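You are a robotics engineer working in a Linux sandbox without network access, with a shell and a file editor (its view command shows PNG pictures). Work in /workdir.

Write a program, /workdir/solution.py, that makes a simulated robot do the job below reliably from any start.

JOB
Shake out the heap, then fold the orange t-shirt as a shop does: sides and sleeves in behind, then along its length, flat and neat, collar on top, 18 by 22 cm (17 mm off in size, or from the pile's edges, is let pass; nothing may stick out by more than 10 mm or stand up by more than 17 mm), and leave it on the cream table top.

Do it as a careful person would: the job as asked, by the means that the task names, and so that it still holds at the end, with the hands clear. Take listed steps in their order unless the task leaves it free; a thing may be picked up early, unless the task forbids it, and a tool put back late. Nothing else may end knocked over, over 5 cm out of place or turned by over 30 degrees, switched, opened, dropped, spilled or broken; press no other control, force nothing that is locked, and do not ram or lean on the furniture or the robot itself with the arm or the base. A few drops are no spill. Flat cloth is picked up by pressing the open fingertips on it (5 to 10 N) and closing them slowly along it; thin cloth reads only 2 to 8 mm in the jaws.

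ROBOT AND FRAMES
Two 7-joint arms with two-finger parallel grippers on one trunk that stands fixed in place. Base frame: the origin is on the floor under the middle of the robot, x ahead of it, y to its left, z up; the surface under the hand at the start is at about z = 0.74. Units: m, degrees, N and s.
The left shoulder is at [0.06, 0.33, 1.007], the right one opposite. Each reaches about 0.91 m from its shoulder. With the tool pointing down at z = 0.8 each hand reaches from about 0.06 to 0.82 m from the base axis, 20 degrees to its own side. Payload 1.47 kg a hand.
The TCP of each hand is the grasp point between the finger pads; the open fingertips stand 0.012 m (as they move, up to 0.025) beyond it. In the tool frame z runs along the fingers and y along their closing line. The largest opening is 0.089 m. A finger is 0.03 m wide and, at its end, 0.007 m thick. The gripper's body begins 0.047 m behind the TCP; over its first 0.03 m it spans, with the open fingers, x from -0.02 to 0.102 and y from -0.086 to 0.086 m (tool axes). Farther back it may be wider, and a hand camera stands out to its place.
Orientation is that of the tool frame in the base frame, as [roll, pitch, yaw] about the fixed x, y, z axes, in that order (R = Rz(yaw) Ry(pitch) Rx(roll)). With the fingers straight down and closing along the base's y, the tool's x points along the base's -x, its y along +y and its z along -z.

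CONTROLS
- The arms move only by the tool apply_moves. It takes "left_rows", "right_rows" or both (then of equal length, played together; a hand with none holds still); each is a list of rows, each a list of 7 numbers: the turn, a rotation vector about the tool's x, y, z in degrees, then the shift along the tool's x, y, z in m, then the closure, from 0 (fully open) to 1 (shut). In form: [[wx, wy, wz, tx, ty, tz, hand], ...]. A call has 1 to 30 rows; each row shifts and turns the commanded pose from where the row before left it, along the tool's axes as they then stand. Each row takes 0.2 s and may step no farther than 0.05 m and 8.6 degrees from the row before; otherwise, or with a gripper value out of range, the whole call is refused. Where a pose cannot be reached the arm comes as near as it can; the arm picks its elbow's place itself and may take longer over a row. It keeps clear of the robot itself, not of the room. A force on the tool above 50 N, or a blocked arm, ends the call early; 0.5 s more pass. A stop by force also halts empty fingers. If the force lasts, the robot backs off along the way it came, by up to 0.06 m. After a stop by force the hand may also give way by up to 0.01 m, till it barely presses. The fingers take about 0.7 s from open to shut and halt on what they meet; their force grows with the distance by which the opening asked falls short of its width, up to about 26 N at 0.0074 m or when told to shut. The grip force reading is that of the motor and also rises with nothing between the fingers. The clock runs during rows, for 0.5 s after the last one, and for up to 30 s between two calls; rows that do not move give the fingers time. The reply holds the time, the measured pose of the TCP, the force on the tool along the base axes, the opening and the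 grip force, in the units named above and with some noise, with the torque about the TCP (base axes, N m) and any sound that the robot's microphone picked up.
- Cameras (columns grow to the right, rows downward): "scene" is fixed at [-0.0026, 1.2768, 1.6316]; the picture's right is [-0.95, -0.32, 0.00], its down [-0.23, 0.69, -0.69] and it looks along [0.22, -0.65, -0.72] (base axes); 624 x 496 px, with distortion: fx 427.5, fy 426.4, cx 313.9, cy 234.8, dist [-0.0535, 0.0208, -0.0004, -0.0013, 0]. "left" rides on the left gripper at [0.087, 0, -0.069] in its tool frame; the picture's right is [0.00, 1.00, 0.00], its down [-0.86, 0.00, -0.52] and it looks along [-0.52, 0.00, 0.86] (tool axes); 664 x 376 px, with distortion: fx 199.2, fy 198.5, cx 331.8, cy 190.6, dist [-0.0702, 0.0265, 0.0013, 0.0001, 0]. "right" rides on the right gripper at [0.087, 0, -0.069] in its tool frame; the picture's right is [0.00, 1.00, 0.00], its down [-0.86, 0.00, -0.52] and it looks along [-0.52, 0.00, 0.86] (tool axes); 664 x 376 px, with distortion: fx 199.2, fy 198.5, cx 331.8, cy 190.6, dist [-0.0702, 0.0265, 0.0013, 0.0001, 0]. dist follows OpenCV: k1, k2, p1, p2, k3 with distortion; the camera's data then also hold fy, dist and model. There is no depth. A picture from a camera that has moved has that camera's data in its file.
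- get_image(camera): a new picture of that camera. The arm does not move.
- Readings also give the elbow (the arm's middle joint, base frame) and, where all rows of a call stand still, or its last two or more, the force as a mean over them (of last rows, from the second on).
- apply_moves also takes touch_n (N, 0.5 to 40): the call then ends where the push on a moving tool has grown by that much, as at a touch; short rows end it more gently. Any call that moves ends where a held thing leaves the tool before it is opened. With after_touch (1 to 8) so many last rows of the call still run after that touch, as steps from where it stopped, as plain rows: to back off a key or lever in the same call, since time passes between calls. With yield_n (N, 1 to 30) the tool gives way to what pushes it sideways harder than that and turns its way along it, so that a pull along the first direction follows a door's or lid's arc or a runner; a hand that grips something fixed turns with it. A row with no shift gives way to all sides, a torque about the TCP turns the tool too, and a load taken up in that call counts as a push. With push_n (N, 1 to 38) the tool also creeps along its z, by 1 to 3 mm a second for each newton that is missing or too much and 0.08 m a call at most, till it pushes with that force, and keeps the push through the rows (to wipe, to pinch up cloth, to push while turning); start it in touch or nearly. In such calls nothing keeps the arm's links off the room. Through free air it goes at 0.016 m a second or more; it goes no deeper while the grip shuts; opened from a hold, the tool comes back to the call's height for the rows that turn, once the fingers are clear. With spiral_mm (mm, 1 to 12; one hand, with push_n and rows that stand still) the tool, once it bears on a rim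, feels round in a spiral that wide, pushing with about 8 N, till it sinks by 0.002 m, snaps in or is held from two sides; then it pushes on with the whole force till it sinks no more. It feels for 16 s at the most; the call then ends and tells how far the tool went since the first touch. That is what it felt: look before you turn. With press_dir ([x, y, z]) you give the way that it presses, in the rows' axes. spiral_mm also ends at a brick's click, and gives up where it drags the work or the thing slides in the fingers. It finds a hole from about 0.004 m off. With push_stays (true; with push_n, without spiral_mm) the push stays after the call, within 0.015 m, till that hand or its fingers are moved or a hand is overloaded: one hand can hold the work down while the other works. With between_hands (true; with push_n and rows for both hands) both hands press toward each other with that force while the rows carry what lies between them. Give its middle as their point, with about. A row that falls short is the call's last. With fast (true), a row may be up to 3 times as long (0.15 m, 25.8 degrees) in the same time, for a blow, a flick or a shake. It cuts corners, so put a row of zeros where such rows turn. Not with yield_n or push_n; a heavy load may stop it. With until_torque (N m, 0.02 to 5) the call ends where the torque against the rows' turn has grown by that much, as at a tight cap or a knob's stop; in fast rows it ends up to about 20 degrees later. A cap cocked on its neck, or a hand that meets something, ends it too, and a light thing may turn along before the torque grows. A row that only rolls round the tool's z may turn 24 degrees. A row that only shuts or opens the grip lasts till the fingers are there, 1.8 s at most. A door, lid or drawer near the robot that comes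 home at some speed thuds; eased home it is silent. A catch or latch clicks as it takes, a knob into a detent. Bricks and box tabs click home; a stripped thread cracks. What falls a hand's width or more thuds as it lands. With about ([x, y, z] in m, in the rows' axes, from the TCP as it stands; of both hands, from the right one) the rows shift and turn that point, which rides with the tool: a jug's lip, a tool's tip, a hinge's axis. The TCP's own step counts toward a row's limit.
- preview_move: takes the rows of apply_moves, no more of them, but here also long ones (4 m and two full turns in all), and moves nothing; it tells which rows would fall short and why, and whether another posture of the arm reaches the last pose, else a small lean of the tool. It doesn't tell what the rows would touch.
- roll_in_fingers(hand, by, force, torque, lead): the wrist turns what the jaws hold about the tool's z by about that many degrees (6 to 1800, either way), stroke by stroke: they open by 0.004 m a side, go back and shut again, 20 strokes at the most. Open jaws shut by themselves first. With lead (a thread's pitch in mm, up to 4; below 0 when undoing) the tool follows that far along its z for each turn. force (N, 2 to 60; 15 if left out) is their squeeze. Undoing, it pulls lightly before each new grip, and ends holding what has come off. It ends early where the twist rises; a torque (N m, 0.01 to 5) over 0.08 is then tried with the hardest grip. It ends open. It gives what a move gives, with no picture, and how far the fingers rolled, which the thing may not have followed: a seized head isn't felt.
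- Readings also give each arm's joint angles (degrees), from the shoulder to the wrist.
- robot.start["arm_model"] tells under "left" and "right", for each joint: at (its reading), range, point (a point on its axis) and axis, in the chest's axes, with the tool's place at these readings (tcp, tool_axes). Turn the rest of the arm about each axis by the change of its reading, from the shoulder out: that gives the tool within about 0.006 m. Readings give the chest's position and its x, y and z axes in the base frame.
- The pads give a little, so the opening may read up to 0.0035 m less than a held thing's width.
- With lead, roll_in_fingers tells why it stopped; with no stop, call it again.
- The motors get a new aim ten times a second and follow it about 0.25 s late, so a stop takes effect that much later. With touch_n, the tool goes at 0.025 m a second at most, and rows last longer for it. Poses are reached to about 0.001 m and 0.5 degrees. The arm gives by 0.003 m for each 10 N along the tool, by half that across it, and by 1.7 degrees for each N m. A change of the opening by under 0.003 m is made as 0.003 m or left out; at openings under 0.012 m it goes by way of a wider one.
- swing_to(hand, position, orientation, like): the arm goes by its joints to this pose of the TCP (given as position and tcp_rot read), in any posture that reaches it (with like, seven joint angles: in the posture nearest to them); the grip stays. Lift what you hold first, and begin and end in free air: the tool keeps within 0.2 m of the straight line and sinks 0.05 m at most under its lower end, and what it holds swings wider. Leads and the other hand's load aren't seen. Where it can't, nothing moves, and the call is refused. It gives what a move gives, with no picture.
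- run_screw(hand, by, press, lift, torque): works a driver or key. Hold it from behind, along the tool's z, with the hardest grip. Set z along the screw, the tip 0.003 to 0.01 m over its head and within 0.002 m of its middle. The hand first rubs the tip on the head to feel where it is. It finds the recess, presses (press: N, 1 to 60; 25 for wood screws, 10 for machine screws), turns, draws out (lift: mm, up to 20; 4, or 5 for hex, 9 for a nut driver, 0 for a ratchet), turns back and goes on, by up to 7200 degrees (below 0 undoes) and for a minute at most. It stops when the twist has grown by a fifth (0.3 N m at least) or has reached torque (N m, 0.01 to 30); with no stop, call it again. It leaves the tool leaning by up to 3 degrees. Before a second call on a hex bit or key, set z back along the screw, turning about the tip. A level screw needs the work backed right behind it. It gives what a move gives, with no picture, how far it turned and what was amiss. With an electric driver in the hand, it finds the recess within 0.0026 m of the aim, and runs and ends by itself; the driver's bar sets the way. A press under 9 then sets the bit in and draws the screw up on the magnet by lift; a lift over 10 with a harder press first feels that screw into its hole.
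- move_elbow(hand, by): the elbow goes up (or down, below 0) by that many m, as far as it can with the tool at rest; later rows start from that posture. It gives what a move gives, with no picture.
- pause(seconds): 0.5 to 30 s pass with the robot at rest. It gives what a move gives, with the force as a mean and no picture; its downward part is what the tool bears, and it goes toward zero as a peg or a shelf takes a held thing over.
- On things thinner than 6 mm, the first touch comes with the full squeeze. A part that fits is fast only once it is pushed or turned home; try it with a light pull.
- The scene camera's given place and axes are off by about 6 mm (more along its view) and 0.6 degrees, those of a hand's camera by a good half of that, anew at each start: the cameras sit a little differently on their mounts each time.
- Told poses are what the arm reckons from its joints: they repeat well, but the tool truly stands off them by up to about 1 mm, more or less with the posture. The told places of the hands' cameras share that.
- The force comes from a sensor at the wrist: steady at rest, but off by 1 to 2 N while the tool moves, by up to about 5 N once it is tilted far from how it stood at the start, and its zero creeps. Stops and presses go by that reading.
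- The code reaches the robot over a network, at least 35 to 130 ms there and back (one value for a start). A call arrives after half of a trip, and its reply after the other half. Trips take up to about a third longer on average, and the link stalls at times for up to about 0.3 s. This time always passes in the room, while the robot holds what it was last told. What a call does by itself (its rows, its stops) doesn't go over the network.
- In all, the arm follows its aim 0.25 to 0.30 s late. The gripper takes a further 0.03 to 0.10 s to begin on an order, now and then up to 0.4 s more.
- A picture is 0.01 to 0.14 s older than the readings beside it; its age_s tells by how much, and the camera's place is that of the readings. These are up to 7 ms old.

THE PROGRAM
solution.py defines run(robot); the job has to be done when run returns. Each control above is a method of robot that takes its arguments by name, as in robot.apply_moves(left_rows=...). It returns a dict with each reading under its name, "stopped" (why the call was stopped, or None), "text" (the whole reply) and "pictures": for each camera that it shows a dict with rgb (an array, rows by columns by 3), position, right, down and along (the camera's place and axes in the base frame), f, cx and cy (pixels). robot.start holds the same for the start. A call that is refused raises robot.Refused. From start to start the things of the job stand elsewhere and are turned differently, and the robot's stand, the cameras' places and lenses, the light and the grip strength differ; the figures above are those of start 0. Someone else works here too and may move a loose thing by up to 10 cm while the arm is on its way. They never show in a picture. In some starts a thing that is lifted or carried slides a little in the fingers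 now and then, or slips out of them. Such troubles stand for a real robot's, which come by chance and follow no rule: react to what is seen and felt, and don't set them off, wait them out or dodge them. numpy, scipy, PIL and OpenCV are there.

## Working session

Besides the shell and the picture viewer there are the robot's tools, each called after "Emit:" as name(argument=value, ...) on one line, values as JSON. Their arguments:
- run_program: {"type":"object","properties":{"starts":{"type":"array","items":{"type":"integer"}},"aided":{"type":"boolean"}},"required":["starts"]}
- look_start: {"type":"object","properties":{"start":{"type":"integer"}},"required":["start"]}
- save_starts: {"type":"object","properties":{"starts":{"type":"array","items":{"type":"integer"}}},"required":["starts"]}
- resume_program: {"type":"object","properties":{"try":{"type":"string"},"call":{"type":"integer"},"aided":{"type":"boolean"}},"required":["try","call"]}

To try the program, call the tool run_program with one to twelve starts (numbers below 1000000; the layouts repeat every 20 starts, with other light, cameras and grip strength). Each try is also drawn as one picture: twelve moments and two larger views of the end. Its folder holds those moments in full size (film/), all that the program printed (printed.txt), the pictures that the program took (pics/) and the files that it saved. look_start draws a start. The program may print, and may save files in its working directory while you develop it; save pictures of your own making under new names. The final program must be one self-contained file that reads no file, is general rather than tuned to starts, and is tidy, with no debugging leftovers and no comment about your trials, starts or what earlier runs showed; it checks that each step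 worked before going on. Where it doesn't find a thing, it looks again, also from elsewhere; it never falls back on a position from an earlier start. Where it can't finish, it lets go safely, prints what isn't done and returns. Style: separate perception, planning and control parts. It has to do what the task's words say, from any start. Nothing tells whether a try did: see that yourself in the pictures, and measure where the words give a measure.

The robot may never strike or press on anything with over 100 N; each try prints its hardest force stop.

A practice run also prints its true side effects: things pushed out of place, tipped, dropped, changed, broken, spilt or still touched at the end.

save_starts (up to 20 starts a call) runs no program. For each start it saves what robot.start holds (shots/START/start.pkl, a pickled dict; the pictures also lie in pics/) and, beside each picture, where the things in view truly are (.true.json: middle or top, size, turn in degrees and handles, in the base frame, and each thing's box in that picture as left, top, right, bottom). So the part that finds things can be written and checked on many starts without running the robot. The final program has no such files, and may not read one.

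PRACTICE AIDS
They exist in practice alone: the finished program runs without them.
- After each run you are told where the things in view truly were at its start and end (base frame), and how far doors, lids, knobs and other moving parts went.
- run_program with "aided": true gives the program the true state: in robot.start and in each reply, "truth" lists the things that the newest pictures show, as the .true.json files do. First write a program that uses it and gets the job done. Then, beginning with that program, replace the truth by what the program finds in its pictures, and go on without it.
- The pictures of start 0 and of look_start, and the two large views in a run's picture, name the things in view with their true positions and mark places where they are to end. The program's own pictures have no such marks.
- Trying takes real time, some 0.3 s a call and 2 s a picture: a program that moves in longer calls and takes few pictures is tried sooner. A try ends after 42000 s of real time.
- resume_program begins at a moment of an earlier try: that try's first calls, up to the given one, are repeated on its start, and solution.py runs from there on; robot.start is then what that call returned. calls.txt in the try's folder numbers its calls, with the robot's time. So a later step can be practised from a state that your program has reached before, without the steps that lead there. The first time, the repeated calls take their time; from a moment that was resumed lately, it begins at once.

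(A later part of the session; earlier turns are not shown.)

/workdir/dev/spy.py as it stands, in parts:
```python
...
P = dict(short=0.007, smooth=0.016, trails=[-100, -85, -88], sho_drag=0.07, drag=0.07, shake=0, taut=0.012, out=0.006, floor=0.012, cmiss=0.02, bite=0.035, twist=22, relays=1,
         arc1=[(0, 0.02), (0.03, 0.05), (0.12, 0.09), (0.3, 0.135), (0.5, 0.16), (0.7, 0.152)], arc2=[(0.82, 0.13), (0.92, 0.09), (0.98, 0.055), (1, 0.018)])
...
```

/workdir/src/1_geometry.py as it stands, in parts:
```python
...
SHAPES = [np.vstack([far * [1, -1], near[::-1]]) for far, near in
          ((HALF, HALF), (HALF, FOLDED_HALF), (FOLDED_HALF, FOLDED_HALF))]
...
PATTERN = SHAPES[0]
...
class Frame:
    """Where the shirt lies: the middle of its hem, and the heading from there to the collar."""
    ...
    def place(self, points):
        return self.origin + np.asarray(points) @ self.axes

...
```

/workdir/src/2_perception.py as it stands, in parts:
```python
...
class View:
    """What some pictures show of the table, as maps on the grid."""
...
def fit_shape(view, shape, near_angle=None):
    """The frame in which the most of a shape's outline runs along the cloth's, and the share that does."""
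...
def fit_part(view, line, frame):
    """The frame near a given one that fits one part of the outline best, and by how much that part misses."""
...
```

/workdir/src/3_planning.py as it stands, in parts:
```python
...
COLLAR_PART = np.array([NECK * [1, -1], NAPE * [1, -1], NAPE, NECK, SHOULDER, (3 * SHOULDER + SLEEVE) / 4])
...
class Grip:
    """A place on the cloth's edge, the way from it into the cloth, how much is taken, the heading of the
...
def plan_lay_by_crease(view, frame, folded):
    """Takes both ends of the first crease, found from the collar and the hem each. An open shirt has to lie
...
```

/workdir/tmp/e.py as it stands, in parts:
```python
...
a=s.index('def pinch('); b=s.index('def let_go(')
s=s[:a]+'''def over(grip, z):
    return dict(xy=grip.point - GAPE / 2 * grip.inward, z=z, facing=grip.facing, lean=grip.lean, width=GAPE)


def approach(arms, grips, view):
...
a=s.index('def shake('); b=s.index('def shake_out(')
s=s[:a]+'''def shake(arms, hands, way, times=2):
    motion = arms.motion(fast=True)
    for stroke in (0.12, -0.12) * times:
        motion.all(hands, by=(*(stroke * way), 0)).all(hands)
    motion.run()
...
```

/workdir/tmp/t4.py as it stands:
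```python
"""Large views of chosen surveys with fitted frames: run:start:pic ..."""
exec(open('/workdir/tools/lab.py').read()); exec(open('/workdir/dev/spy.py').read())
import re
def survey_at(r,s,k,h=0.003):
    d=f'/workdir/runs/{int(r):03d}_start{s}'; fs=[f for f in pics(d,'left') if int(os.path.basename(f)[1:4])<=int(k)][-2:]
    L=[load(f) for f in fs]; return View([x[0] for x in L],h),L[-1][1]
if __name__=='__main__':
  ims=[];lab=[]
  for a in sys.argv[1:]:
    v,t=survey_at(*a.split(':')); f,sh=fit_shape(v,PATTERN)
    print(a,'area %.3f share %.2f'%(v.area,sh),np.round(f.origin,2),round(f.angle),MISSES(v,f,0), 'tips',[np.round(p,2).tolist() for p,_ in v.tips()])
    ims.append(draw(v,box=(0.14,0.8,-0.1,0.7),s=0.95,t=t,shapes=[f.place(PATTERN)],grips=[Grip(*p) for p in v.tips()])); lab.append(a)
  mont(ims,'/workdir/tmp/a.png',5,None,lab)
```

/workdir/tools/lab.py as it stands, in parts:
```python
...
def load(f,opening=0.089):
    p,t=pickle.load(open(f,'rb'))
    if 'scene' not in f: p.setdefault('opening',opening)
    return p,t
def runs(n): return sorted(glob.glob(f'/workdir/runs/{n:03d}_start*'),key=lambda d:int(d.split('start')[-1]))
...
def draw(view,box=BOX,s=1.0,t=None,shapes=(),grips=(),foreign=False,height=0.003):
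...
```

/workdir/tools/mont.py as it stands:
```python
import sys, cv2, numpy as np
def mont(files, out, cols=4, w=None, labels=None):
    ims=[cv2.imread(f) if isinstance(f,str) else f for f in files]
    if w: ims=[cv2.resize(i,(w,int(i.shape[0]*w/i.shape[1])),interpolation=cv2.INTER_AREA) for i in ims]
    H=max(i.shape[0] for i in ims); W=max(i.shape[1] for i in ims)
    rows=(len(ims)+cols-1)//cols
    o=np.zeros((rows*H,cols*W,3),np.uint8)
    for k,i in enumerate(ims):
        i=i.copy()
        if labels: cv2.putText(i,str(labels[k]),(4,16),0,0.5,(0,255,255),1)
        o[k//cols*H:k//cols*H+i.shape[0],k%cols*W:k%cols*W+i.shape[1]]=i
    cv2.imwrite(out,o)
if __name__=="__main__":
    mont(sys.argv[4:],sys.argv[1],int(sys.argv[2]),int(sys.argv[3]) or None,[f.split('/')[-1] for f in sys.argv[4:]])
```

View /workdir/tmp/a.png

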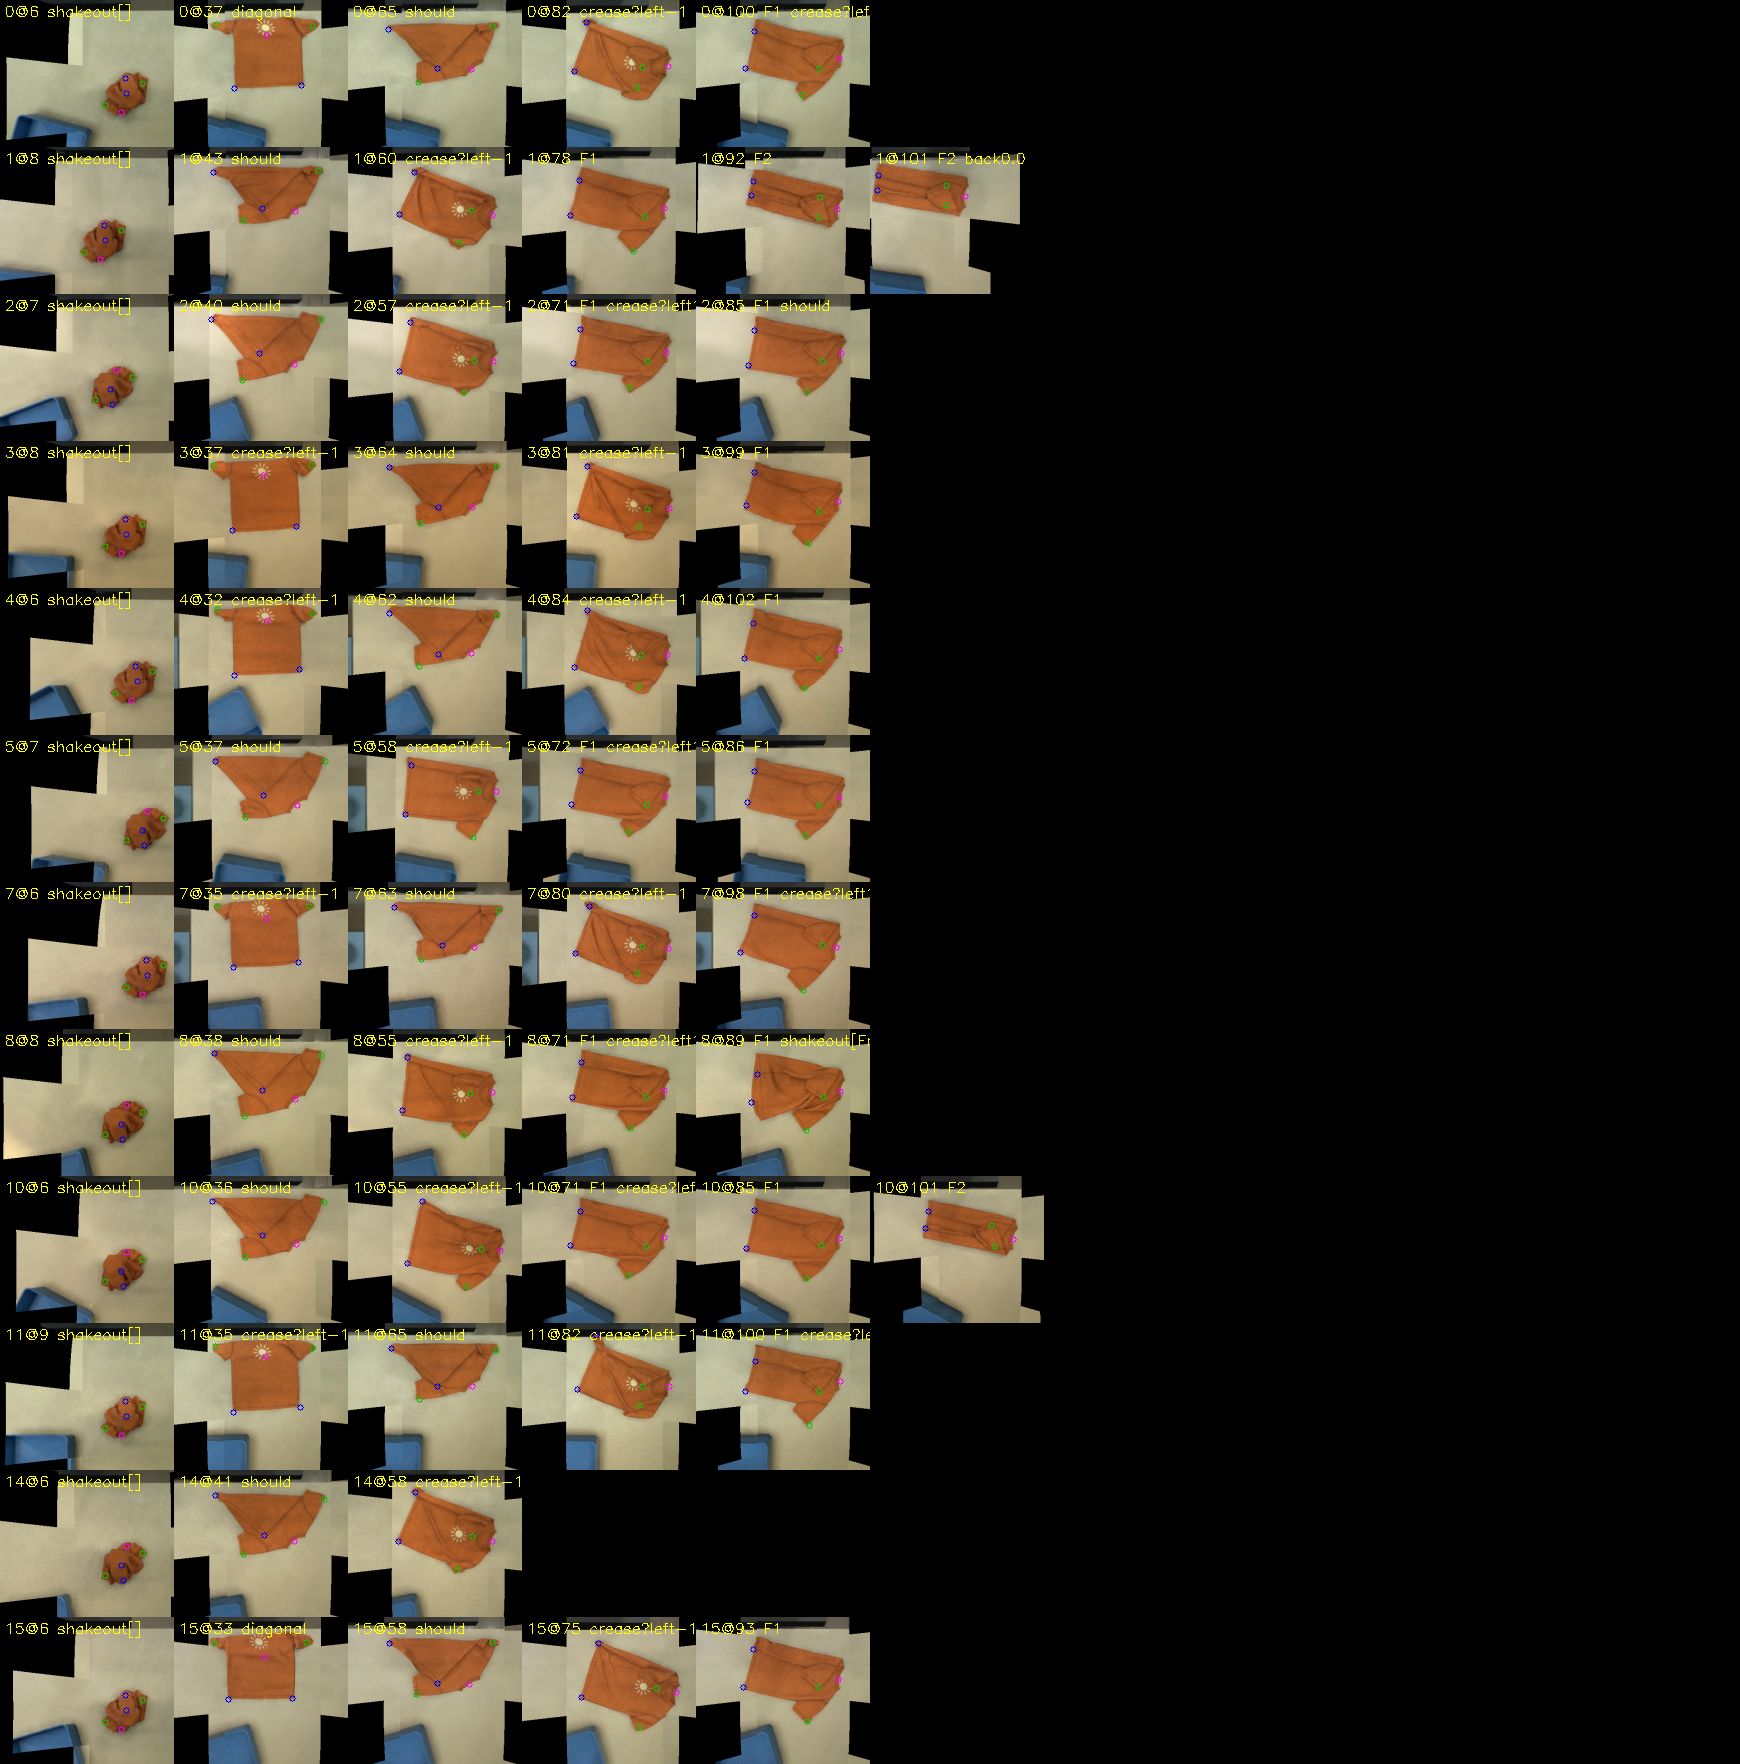

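```bash
cd /workdir; grep -v " pic " runs/032_start1/log.txt | cut -c1-260 | tail -75; grep -h "fold?\|crease?" runs/032_start*/log.txt | grep fold | sed 's/Frame(origin=array//' | cut -c1-150
```

```text
36 apply 9r 12/3.2 t68.6 l[0.44,0.256,1.154] F-0.1 w88.9 q[5,-14,10,100,-7,96,104] e[0.04,0.32,1.3] 
38 apply 1r 6/1.9 t70.5 l[0.361,0.283,1.193] F-0.1 w88.9 q[7,-26,7,104,-7,104,101] e[-0.02,0.33,1.29] 
40 apply 9r 8/2.5 t73.0 l[0.36,0.33,1.194] F0.0 w88.9 q[50,-39,-33,106,-11,104,-70] e[-0.01,0.46,1.26] 
41 swing 0r 10/2.7 t75.7 l[0.359,0.332,1.194] F-0.1 w88.9 q[-10,-28,1,106,11,104,-97] e[-0.03,0.31,1.29] 
42 apply 1r 3/0.8 t76.5 l[0.359,0.33,1.195] F-0.2 w88.9 q[-10,-28,1,106,10,104,-97] e[-0.03,0.31,1.29] 
## state () 0.0924 False the shirt is not folded
## side lay shoulder Frame(origin=array([0.388, 0.12 ]), angle=np.float64(75.0)) 0.07
44 apply 3r 10/3.3 t79.8 l[0.496,0.305,0.885] F0.1 w49.7 q[-8,0,11,132,0,48,-81] e[0.11,0.33,1.3] 
45 apply 3r 6/1.4 t81.2 r[0.257,0.041,0.885] F0.5 w49.9 q[14,-4,48,135,4,48,66] e[0.06,-0.29,1.3] 
48 apply 3r 63/2.5 t83.7 l[0.496,0.304,0.768] F-0.1 w49.7 q[-7,15,10,136,-5,29,-77] e[0.19,0.34,1.28] r[0.259,0.041,0.767] F0.9 w50.4 q[20,17,40,139,-23,30,86] e[0.17,-0.26,1.27] 
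49 apply 8r 144/2.1 t85.8 l[0.473,0.302,0.767] F6.3 w2.9 q[-7,12,11,141,-5,27,-77] e[0.17,0.33,1.28] r[0.262,0.066,0.768] F7.7 w3.6 q[22,21,39,133,-24,32,87] e[0.18,-0.25,1.27] 
50 apply 12r 186/3.0 t88.8 l[0.61,0.392,1.183] F-1.0 w2.9 q[-10,19,6,57,-2,100,-65] e[0.21,0.35,1.27] r[0.462,0.071,1.135] F0.5 w3.9 q[20,27,41,58,-18,100,38] e[0.21,-0.24,1.25] 
51 apply 4r 84/1.5 t90.3 l[0.602,0.393,1.183] F-0.8 w2.9 q[-13,-1,6,90,2,70,-67] e[0.11,0.33,1.3] r[0.457,0.07,1.137] F-0.1 w3.1 q[11,17,45,74,-15,86,36] e[0.17,-0.27,1.28] 
52 apply 3r 69/1.3 t91.6 l[0.626,0.462,1.178] F-0.6 w2.9 q[-15,22,3,55,-1,96,-72] e[0.21,0.37,1.26] r[0.56,0.102,1.221] F-0.4 w3.1 q[17,28,42,52,-23,79,33] e[0.21,-0.25,1.25] 
53 apply 4r 93/1.9 t93.5 l[0.617,0.46,1.178] F-0.6 w2.9 q[-16,0,3,91,2,64,-74] e[0.11,0.34,1.3] r[0.556,0.099,1.217] F0.1 w3.1 q[-1,10,48,85,-16,47,33] e[0.15,-0.29,1.29] 
54 apply 22r 283/5.0 t98.5 l[0.367,0.51,0.773] F0.4 w2.9 q[-25,2,-5,153,0,24,-90] e[0.12,0.36,1.3] r[0.259,0.165,0.774] F1.5 w3.1 q[32,35,39,112,-32,44,73] e[0.22,-0.2,1.22] 
55 apply 8r 120/2.1 t100.6 l[0.408,0.534,0.866] F-0.5 w39.5 q[-25,-4,-5,140,0,44,-90] e[0.09,0.35,1.3] r[0.273,0.118,0.865] F0.0 w40.0 q[16,19,51,119,-19,50,61] e[0.17,-0.26,1.27] 
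56 apply 4r 37/1.6 t102.2 r[0.3,-0.249,1.066] F0.8 w88.9 q[8,-45,7,138,5,87,-17] e[-0.11,-0.35,1.25] 
57 apply 3r 5/1.3 t103.5 l[0.444,0.354,1.154] F0.1 w88.9 q[-11,-15,1,102,10,95,-99] e[0.04,0.32,1.3] 
59 apply 9r 10/2.5 t106.0 l[0.444,0.306,1.153] F-0.2 w88.9 q[-37,-20,36,102,2,93,89] e[0.03,0.27,1.3] 
## state (0,) 0.1084 True the shirt is not folded
## crease? left -1 False 0.007
## crease? right -1 False 0.019
## side lay crease Frame(origin=array([0.33, 0.11]), angle=np.float64(77.0)) 0.07
61 apply 3r 9/2.3 t108.3 l[0.546,0.474,0.886] F1.8 w55.6 q[-40,14,25,115,-7,53,60] e[0.16,0.39,1.28] 
62 apply 4r 5/1.4 t109.7 r[0.413,0.145,0.883] F0.7 w56.4 q[28,32,32,92,-19,62,0] e[0.22,-0.22,1.23] 
65 apply 3r 58/2.6 t112.3 l[0.543,0.478,0.766] F0.2 w55.6 q[-39,27,22,120,-17,36,67] e[0.21,0.43,1.25] r[0.416,0.145,0.766] F0.7 w56.4 q[30,42,27,97,-25,46,4] e[0.25,-0.19,1.19] 
66 apply 8r 144/2.4 t114.7 l[0.519,0.487,0.767] F7.1 w3.6 q[-41,24,22,125,-16,34,65] e[0.19,0.42,1.26] r[0.39,0.158,0.768] F7.3 w3.9 q[33,41,27,98,-25,46,7] e[0.24,-0.19,1.2] 
67 apply 14r 282/4.4 t119.1 l[0.724,0.429,1.118] F-0.7 w3.6 q[-24,32,28,56,-17,79,79] e[0.25,0.39,1.23] r[0.64,0.064,1.118] F-0.2 w3.9 q[18,34,29,56,-19,72,-31] e[0.25,-0.24,1.22] 
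68 apply 16r 250/3.8 t122.9 l[0.36,0.515,0.776] F-0.3 w3.6 q[-52,2,20,153,-1,26,49] e[0.11,0.36,1.3] r[0.276,0.153,0.776] F0.6 w3.9 q[36,32,32,114,-25,42,10] e[0.2,-0.19,1.23] 
69 apply 8r 60/2.1 t125.0 l[0.312,0.524,0.87] F-0.4 w40.0 q[-54,-22,17,155,9,46,37] e[0.03,0.27,1.3] r[0.232,0.166,0.871] F-0.1 w40.0 q[35,21,39,112,-16,52,9] e[0.16,-0.22,1.27] 
70 apply 4r 3/1.4 t126.4 r[0.302,-0.248,1.066] F-0.1 w88.9 q[11,-44,5,137,4,87,-16] e[-0.11,-0.36,1.25] 
71 apply 3r 4/1.2 t127.6 l[0.378,0.296,1.132] F-0.7 w88.9 q[-47,-40,38,116,14,95,76] e[-0.02,0.19,1.26] 
72 swing 0r 6/1.9 t129.5 l[0.379,0.297,1.134] F-0.2 w88.9 q[11,-27,2,116,-9,94,102] e[-0.03,0.35,1.29] 
73 apply 1r 3/0.8 t130.3 l[0.378,0.297,1.134] F0.0 w88.9 q[11,-28,2,116,-9,94,102] e[-0.03,0.35,1.29] 
75 apply 9r 7/2.4 t132.7 l[0.379,0.344,1.134] F-0.3 w88.9 q[55,-43,-40,115,-16,96,-70] e[-0.01,0.49,1.25] 
76 swing 0r 6/2.0 t134.7 l[0.379,0.345,1.134] F-0.2 w88.9 q[-10,-28,0,116,10,94,-100] e[-0.03,0.31,1.29] 
77 apply 1r 3/0.8 t135.5 l[0.379,0.345,1.134] F-0.3 w88.9 q[-10,-28,0,116,10,94,-100] e[-0.03,0.32,1.29] 
## state (1,) 0.1139 False the shirt is not folded
## fold? 1 Frame(origin=array([0.33012268, 0.11317778]), angle=76.46392628047307) 1.0 True hem7 collar9 fold+3 seam-2 slv-5 sh-3 exc11
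79 apply 9r 11/3.9 t139.4 l[0.638,0.371,0.885] F-0.3 w49.9 q[-10,25,7,97,-4,57,75] e[0.23,0.35,1.25] 
80 apply 4r 6/2.1 t141.5 r[0.482,0.085,0.888] F0.2 w49.9 q[26,29,22,93,-12,60,-24] e[0.22,-0.23,1.24] 
83 apply 3r 51/2.3 t143.8 l[0.637,0.37,0.768] F0.0 w49.9 q[-11,36,8,101,-7,43,77] e[0.27,0.36,1.21] r[0.479,0.087,0.767] F1.6 w49.9 q[28,40,19,98,-17,45,-21] e[0.25,-0.21,1.2] 
84 apply 8r 122/2.2 t146.0 l[0.617,0.375,0.767] F8.1 w2.1 q[-12,33,8,108,-6,40,76] e[0.26,0.36,1.22] r[0.458,0.093,0.768] F6.9 w3.9 q[30,38,20,101,-17,44,-19] e[0.24,-0.21,1.21] 
85 apply 6r 118/1.9 t147.9 l[0.461,0.413,0.864] F0.4 w2.1 q[-18,-2,6,138,0,45,65] e[0.1,0.34,1.3] r[0.408,0.101,0.798] F0.2 w3.9 q[32,31,22,107,-16,46,-15] e[0.21,-0.21,1.23] 
86 apply 4r 140/2.1 t150.0 l[0.386,0.43,0.778] F0.0 w2.1 q[-20,-1,3,156,0,25,60] e[0.1,0.34,1.3] r[0.385,0.109,0.775] F1.1 w3.9 q[34,32,21,110,-17,41,-12] e[0.21,-0.21,1.23] 
87 apply 8r 123/2.3 t152.3 l[0.353,0.439,0.871] F0.0 w40.0 q[-21,-23,1,156,0,47,56] e[-0.0,0.3,1.3] r[0.354,0.116,0.869] F0.2 w39.5 q[33,20,26,110,-11,52,-12] e[0.17,-0.23,1.27] 
88 apply 4r 6/1.4 t153.7 r[0.3,-0.25,1.065] F0.9 w88.4 q[14,-45,3,138,2,87,-15] e[-0.11,-0.37,1.25] 
89 apply 3r 4/1.2 t154.9 l[0.38,0.299,1.084] F-0.1 w88.4 q[-19,-33,23,126,2,85,91] e[-0.04,0.27,1.28] 
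91 apply 9r 10/3.2 t158.1 l[0.379,0.348,1.084] F-0.1 w88.4 q[20,-33,-23,126,-2,85,-88] e[-0.05,0.39,1.28] 
## state (2, 1) 0.0786 False the shirt is not folded
## fold? 2 Frame(origin=array([0.33275194, 0.11004586]), angle=76.04987141895324) 1.0 True hem7 collar9 fold+3 fold-4 exc8
93 apply 4r 7/2.0 t160.1 r[0.352,0.182,0.863] F-0.6 w88.4 q[37,32,29,94,-18,59,-4] e[0.2,-0.19,1.23] 
94 apply 3r 30/1.3 t161.4 r[0.352,0.184,0.76] F0.9 w88.4 q[39,42,25,98,-23,45,-1] e[0.23,-0.17,1.19] 
95 apply 15r 210/3.6 t165.0 r[0.318,-0.047,0.758] F4.9 w88.9 q[14,11,31,147,-15,24,-22] e[0.15,-0.28,1.29] 
96 apply 3r 50/1.3 t166.3 r[0.316,-0.048,0.862] F-0.2 w88.4 q[12,-9,36,144,8,44,-40] e[0.05,-0.3,1.3] 
97 apply 3r 7/1.9 t168.2 r[0.302,-0.25,1.065] F0.2 w88.4 q[-2,-46,13,137,9,88,-23] e[-0.11,-0.31,1.25] 
98 apply 2r 3/1.0 t169.2 l[0.338,0.116,1.084] F0.1 w88.4 q[30,-29,2,126,9,78,-60] e[-0.03,0.38,1.29] 
100 apply 9r 9/2.5 t171.7 l[0.339,0.067,1.084] F-0.1 w88.4 q[-6,-19,44,110,6,90,126] e[0.01,0.29,1.3] 
## state (2,) 0.0791 False the shirt is not folded
## fold? 2 Frame(origin=array([ 0.30458082, -0.12021331]), angle=80.92897713940009) 1.0 True hem9 collar8 fold+4 fold-4 exc9
## back 0.0
102 apply 13r 11/3.6 t175.3 l[0.298,0.298,0.884] F0.4 w49.7 q[39,-50,-32,166,-28,62,-137] e[-0.07,0.48,1.23] 
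103 apply 1r 3/0.7 t176.0 l[0.298,0.298,0.944] F0.0 w49.7 q[40,-55,-27,158,-23,74,-137] e[-0.09,0.48,1.21] 
104 swing 0r 3/1.0 t177.0 l[0.298,0.298,0.944] F-0.3 w49.7 q[32,-52,-21,159,-17,72,-143] e[-0.1,0.45,1.23] 
105 apply 1r 3/0.8 t177.8 l[0.297,0.298,0.884] F-0.1 w49.7 q[31,-47,-24,166,-21,60,-142] e[-0.08,0.44,1.24] 
106 apply 5r 7/2.0 t179.8 r[0.435,0.271,0.886] F0.0 w49.7 q[41,57,36,54,-31,73,79] e[0.24,-0.13,1.13] 
109 apply 3r 24/1.6 t181.4 l[0.298,0.298,0.768] F1.4 w49.7 q[33,-19,-34,174,-26,25,-143] e[0.03,0.38,1.3] r[0.437,0.273,0.768] F12.7 w49.9 q[44,68,32,51,-32,67,79] e[0.25,-0.11,1.08] 
110 apply 8r 162/2.2 t183.6 l[0.305,0.274,0.769] F8.1 w4.4 q[38,-17,-32,172,-22,23,-139] e[0.04,0.38,1.3] r[0.434,0.249,0.771] F7.6 w3.9 q[38,61,33,64,-32,62,80] e[0.26,-0.13,1.11] 
111 apply 10r 180/2.8 t186.4 l[0.264,0.037,0.914] F-0.1 w3.9 q[66,-18,-10,144,-4,54,-140] e[0.05,0.37,1.3] r[0.396,0.022,0.913] F0.1 w3.6 q[3,9,46,118,-8,56,62] e[0.14,-0.29,1.29] 
## hem Frame(origin=array([ 0.30458082, -0.12021331]), angle=80.92897713940009) Frame(origin=array([ 0.30708688, -0.11133737]), angle=81.17193586954515) [ 0.0092 -0.0011]
114 apply 5r 190/2.7 t189.1 l[0.252,-0.055,0.782] F0.9 w4.4 q[69,12,-6,137,2,31,-149] e[0.1,0.23,1.28] r[0.384,-0.063,0.783] F2.3 w3.6 q[0,13,38,139,-15,32,60] e[0.17,-0.3,1.28] 
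115 apply 20r 194/4.9 t194.0 l[0.252,-0.055,0.835] F-0.1 w15.1 q[-14,24,79,134,-34,47,-123] e[0.2,0.31,1.27] r[0.386,-0.052,0.834] F-0.1 w14.8 q[-12,7,52,136,-8,40,56] e[0.13,-0.3,1.29]  left hand out of reach, approached as far as the arm can: row 7 (row 7: t
## mishap a hand fell short of its aim
timeout
## fold? 1 ([0.32489023, 0.11442954]), angle=76.92498641743623) 1.0 False hem6 collar12 fold+8 seam-5 slv-29 sh-13 exc26
## fold? 1 ([0.33012268, 0.11317778]), angle=76.46392628047307) 1.0 True hem7 collar9 fold+3 seam-2 slv-5 sh-3 exc11
## fold? 2 ([0.33275194, 0.11004586]), angle=76.04987141895324) 1.0 True hem7 collar9 fold+3 fold-4 exc8
## fold? 2 ([ 0.30458082, -0.12021331]), angle=80.92897713940009) 1.0 True hem9 collar8 fold+4 fold-4 exc9
## fold? 1 ([0.32709531, 0.11376173]), angle=76.71266780259428) 1.0 False hem4 collar6 fold+5 seam-7 slv-26 sh-5 exc22
## fold? 1 ([0.33755724, 0.11889369]), angle=77.8197453456282) 1.12 True hem5 collar6 fold+4 seam-2 slv-17 sh-2 exc17
## fold? 2 ([0.34112673, 0.11701315]), angle=77.93378713091302) 1.12 True hem5 collar7 fold+4 fold-2 exc8
## fold? 1 ([0.30974056, 0.12184339]), angle=75.66339270585247) 1.0 False hem15 collar12 fold+27 seam-4 slv-6 sh-4 exc29
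## fold? 1 ([0.32929192, 0.11397819]), angle=75.9017533852036) 1.0 True hem5 collar7 fold+7 seam-3 slv-5 sh-3 exc7
## fold? 1 ([0.33138868, 0.12225765]), angle=78.02289668389486) 1.0 False hem6 collar10 fold+6 seam-11 slv-44 sh-20 exc37
## fold? 1 ([0.33697363, 0.1221893 ]), angle=78.93641166775018) 1.12 False hem5 collar8 fold+5 seam-5 slv-28 sh-9 exc26
## fold? 1 ([0.32773031, 0.11193146]), angle=76.86086268890234) 1.0 True hem3 collar11 fold+8 seam-12 slv-11 sh-2 exc19
## fold? 1 ([0.32477396, 0.11302076]), angle=76.20758438878259) 1.0 True hem4 collar14 fold+8 seam-6 slv-18 sh-1 exc16
## fold? 1 ([0.33152875, 0.11607327]), angle=77.92705055472123) 1.0 False hem4 collar11 fold+5 seam-6 slv-36 sh-13 exc34
## fold? 1 ([0.33419865, 0.11836807]), angle=77.97744139710481) 1.12 True hem5 collar9 fold+9 seam-3 slv-20 sh-5 exc17
## fold? 1 ([0.32526015, 0.11060965]), angle=72.84909176845015) 1.0 False hem6 collar6 fold+23 seam-3 slv-5 sh-4 exc24
## fold? 1 ([0.32746142, 0.11786389]), angle=77.47340615412809) 1.0 False hem4 collar7 fold+3 seam-5 slv-29 sh-9 exc23
## fold? 1 ([0.33871105, 0.12239754]), angle=78.50823854178712) 1.12 False hem8 collar10 fold+8 seam-52 slv-34 sh-14 exc66
```

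```bash
cd /workdir; grep "out of reach" runs/032_start*/log.txt | cut -c1-900; cat tools/hub.py; cat tools/big.py; COLS=6 S=0.95 python3 tools/hub.py 32 1; uptime; nproc
```

```text
runs/032_start1/log.txt:115 apply 20r 194/4.9 t194.0 l[0.252,-0.055,0.835] F-0.1 w15.1 q[-14,24,79,134,-34,47,-123] e[0.2,0.31,1.27] r[0.386,-0.052,0.834] F-0.1 w14.8 q[-12,7,52,136,-8,40,56] e[0.13,-0.3,1.29]  left hand out of reach, approached as far as the arm can: row 7 (row 7: the arm would meet the other arm; short by 0.011 m and 0.0 degrees)
"""Large views of states with so many folds: hub.py run folds [starts]"""
exec(open('/workdir/tools/lab.py').read())
import re
ims=[];lab=[];COLS=int(os.environ.get('COLS',6)); S=float(os.environ.get('S',1.1)); F=sys.argv[2]
for d in runs(int(sys.argv[1])):
    no=d.split('start')[-1]
    if len(sys.argv)>3 and no not in sys.argv[3:]: continue
    lines=open(d+'/log.txt').read().split('\n'); last=[]; op=''
    for i,l in enumerate(lines):
        m=re.match(r'(\d+) pic left',l)
        if m: last.append(int(m[1]))
        if l.startswith(('## side','## first','## diag','## shake')): op=l.split()[3 if 'side' in l[:8] else 1][:5]
        if l.startswith('## fold? '+F):
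            L=[load(d+f'/p{k:03d}_left.pkl') for k in last[-2:]]
            class V: pictures=[l[0] for l in L]
            ims.append(draw(V,box=(0.19,0.69,0.04,0.6) if F=='1' else (0.19,0.6,-0.14,0.6),s=S,t=L[-1][1])); lab.append(f'{no}@{last[-1]} {op}')
            print(lab[-1],l.split(')) ')[-1] if ')) ' in l else l.split(') ')[-1],'top',L[-1][1] and L[-1][1]['top_z'])
mont(ims,'/workdir/tmp/a.png',COLS,None,lab)
"""Large views: run:start:pic ..."""
exec(open('/workdir/tmp/t4.py').read().split("if __name__")[0])
ims=[];lab=[]
for a in sys.argv[1:]:
    v,t=survey_at(*a.split(':'))
    ims.append(draw(v,box=(0.18,0.72,0.0,0.62),s=float(os.environ.get('S',1.55)),t=t)); lab.append(a+' top %s'%(t and t['top_z']))
mont(ims,'/workdir/tmp/a.png',int(os.environ.get('COLS',4)),None,lab)
0@100 creas 1.0 False hem6 collar12 fold+8 seam-5 slv-29 sh-13 exc26 top 0.771
1@78 creas 1.0 True hem7 collar9 fold+3 seam-2 slv-5 sh-3 exc11 top 0.759
2@71 creas 1.0 False hem6 collar10 fold+6 seam-11 slv-44 sh-20 exc37 top 0.768
2@85 creas 1.12 False hem5 collar8 fold+5 seam-5 slv-28 sh-9 exc26 top 0.771
3@99 creas 1.0 True hem3 collar11 fold+8 seam-12 slv-11 sh-2 exc19 top 0.765
4@102 creas 1.0 True hem4 collar14 fold+8 seam-6 slv-18 sh-1 exc16 top 0.762
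5@72 creas 1.0 False hem4 collar11 fold+5 seam-6 slv-36 sh-13 exc34 top 0.767
5@86 creas 1.12 True hem5 collar9 fold+9 seam-3 slv-20 sh-5 exc17 top 0.765
7@98 creas 1.0 False hem6 collar6 fold+23 seam-3 slv-5 sh-4 exc24 top 0.762
8@71 creas 1.0 False hem4 collar7 fold+3 seam-5 slv-29 sh-9 exc23 top 0.769
8@89 creas 1.12 False hem8 collar10 fold+8 seam-52 slv-34 sh-14 exc66 top 0.77
10@71 creas 1.0 False hem4 collar6 fold+5 seam-7 slv-26 sh-5 exc22 top 0.762
10@85 creas 1.12 True hem5 collar6 fold+4 seam-2 slv-17 sh-2 exc17 top 0.763
11@100 creas 1.0 False hem15 collar12 fold+27 seam-4 slv-6 sh-4 exc29 top 0.764
15@93 creas 1.0 True hem5 collar7 fold+7 seam-3 slv-5 sh-3 exc7 top 0.761
 22:53:50 up 17:13,  0 users,  load average: 0.22, 0.15, 0.05
2
```

View /workdir/tmp/a.png

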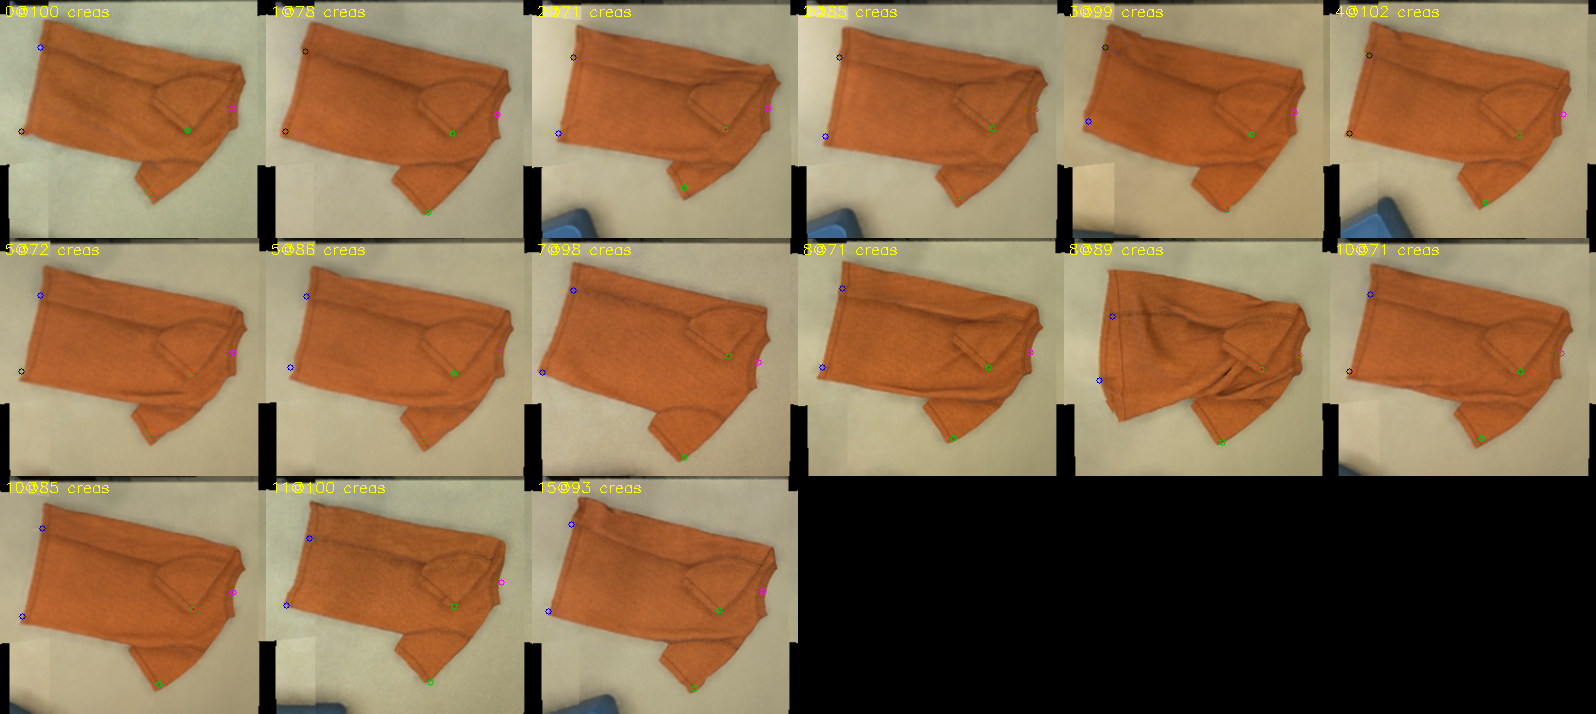

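```bash
cd /workdir; cat tmp/t4.py | head -20; cat > tools/pair.py <<'E'
"""Each crease lay: the state before with its grips, and the state after. pair.py run [starts]"""
exec(open('/workdir/tools/lab.py').read()); exec(open('/workdir/dev/spy.py').read())
import re
ims=[];lab=[];S=float(os.environ.get('S',1.0))
for d in runs(int(sys.argv[1])):
    no=d.split('start')[-1]
    if len(sys.argv)>2 and no not in sys.argv[2:]: continue
    lines=open(d+'/log.txt').read().split('\n'); last=[]; prev=None; pend=None; P.update(eval(lines[0][8:]))
    for i,l in enumerate(lines):
        m=re.match(r'(\d+) pic left',l)
        if m: last.append(int(m[1]))
        if l.startswith('## side lay crease') and '(0,)' in prevl: pend=prev
        if l.startswith('## state'):
            cur=last[-2:]
            if pend:
                for k,ks in enumerate((pend,cur)):
                    L=[load(d+f'/p{q:03d}_left.pkl') for q in ks]; v=View([x[0] for x in L]); gr=(); sh=()
                    if k==0:
                        f=fit_shape(v,PATTERN,75)[0]; p=plan_lay_by_crease(v,f,False); gr=[Grip(g.point-g.gape*g.inward,g.inward,g.gape) for g in p.grips.values()] if p else ()
                        sh=[fit_part(v,COLLAR_PART*[1,-1],f)[0].place(COLLAR_PART*[1,-1])]
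                    else: sh=[Frame(np.array([0.33,0.11]),77).place(SHAPES[1])]
                    ims.append(draw(v,box=(0.19,0.69,0.04,0.6),s=S,t=L[-1][1],grips=gr,shapes=sh)); lab.append(f'{no}@{ks[-1]}')
                pend=None
            prev=cur; prevl=l
mont(ims,'/workdir/tmp/a.png',int(os.environ.get('COLS',6)),None,lab)
E
S=1.12 python3 tools/pair.py 32
```

```text
"""Large views of chosen surveys with fitted frames: run:start:pic ..."""
exec(open('/workdir/tools/lab.py').read()); exec(open('/workdir/dev/spy.py').read())
import re
def survey_at(r,s,k,h=0.003):
    d=f'/workdir/runs/{int(r):03d}_start{s}'; fs=[f for f in pics(d,'left') if int(os.path.basename(f)[1:4])<=int(k)][-2:]
    L=[load(f) for f in fs]; return View([x[0] for x in L],h),L[-1][1]
if __name__=='__main__':
  ims=[];lab=[]
  for a in sys.argv[1:]:
    v,t=survey_at(*a.split(':')); f,sh=fit_shape(v,PATTERN)
    print(a,'area %.3f share %.2f'%(v.area,sh),np.round(f.origin,2),round(f.angle),MISSES(v,f,0), 'tips',[np.round(p,2).tolist() for p,_ in v.tips()])
    ims.append(draw(v,box=(0.14,0.8,-0.1,0.7),s=0.95,t=t,shapes=[f.place(PATTERN)],grips=[Grip(*p) for p in v.tips()])); lab.append(a)
  mont(ims,'/workdir/tmp/a.png',5,None,lab)
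```

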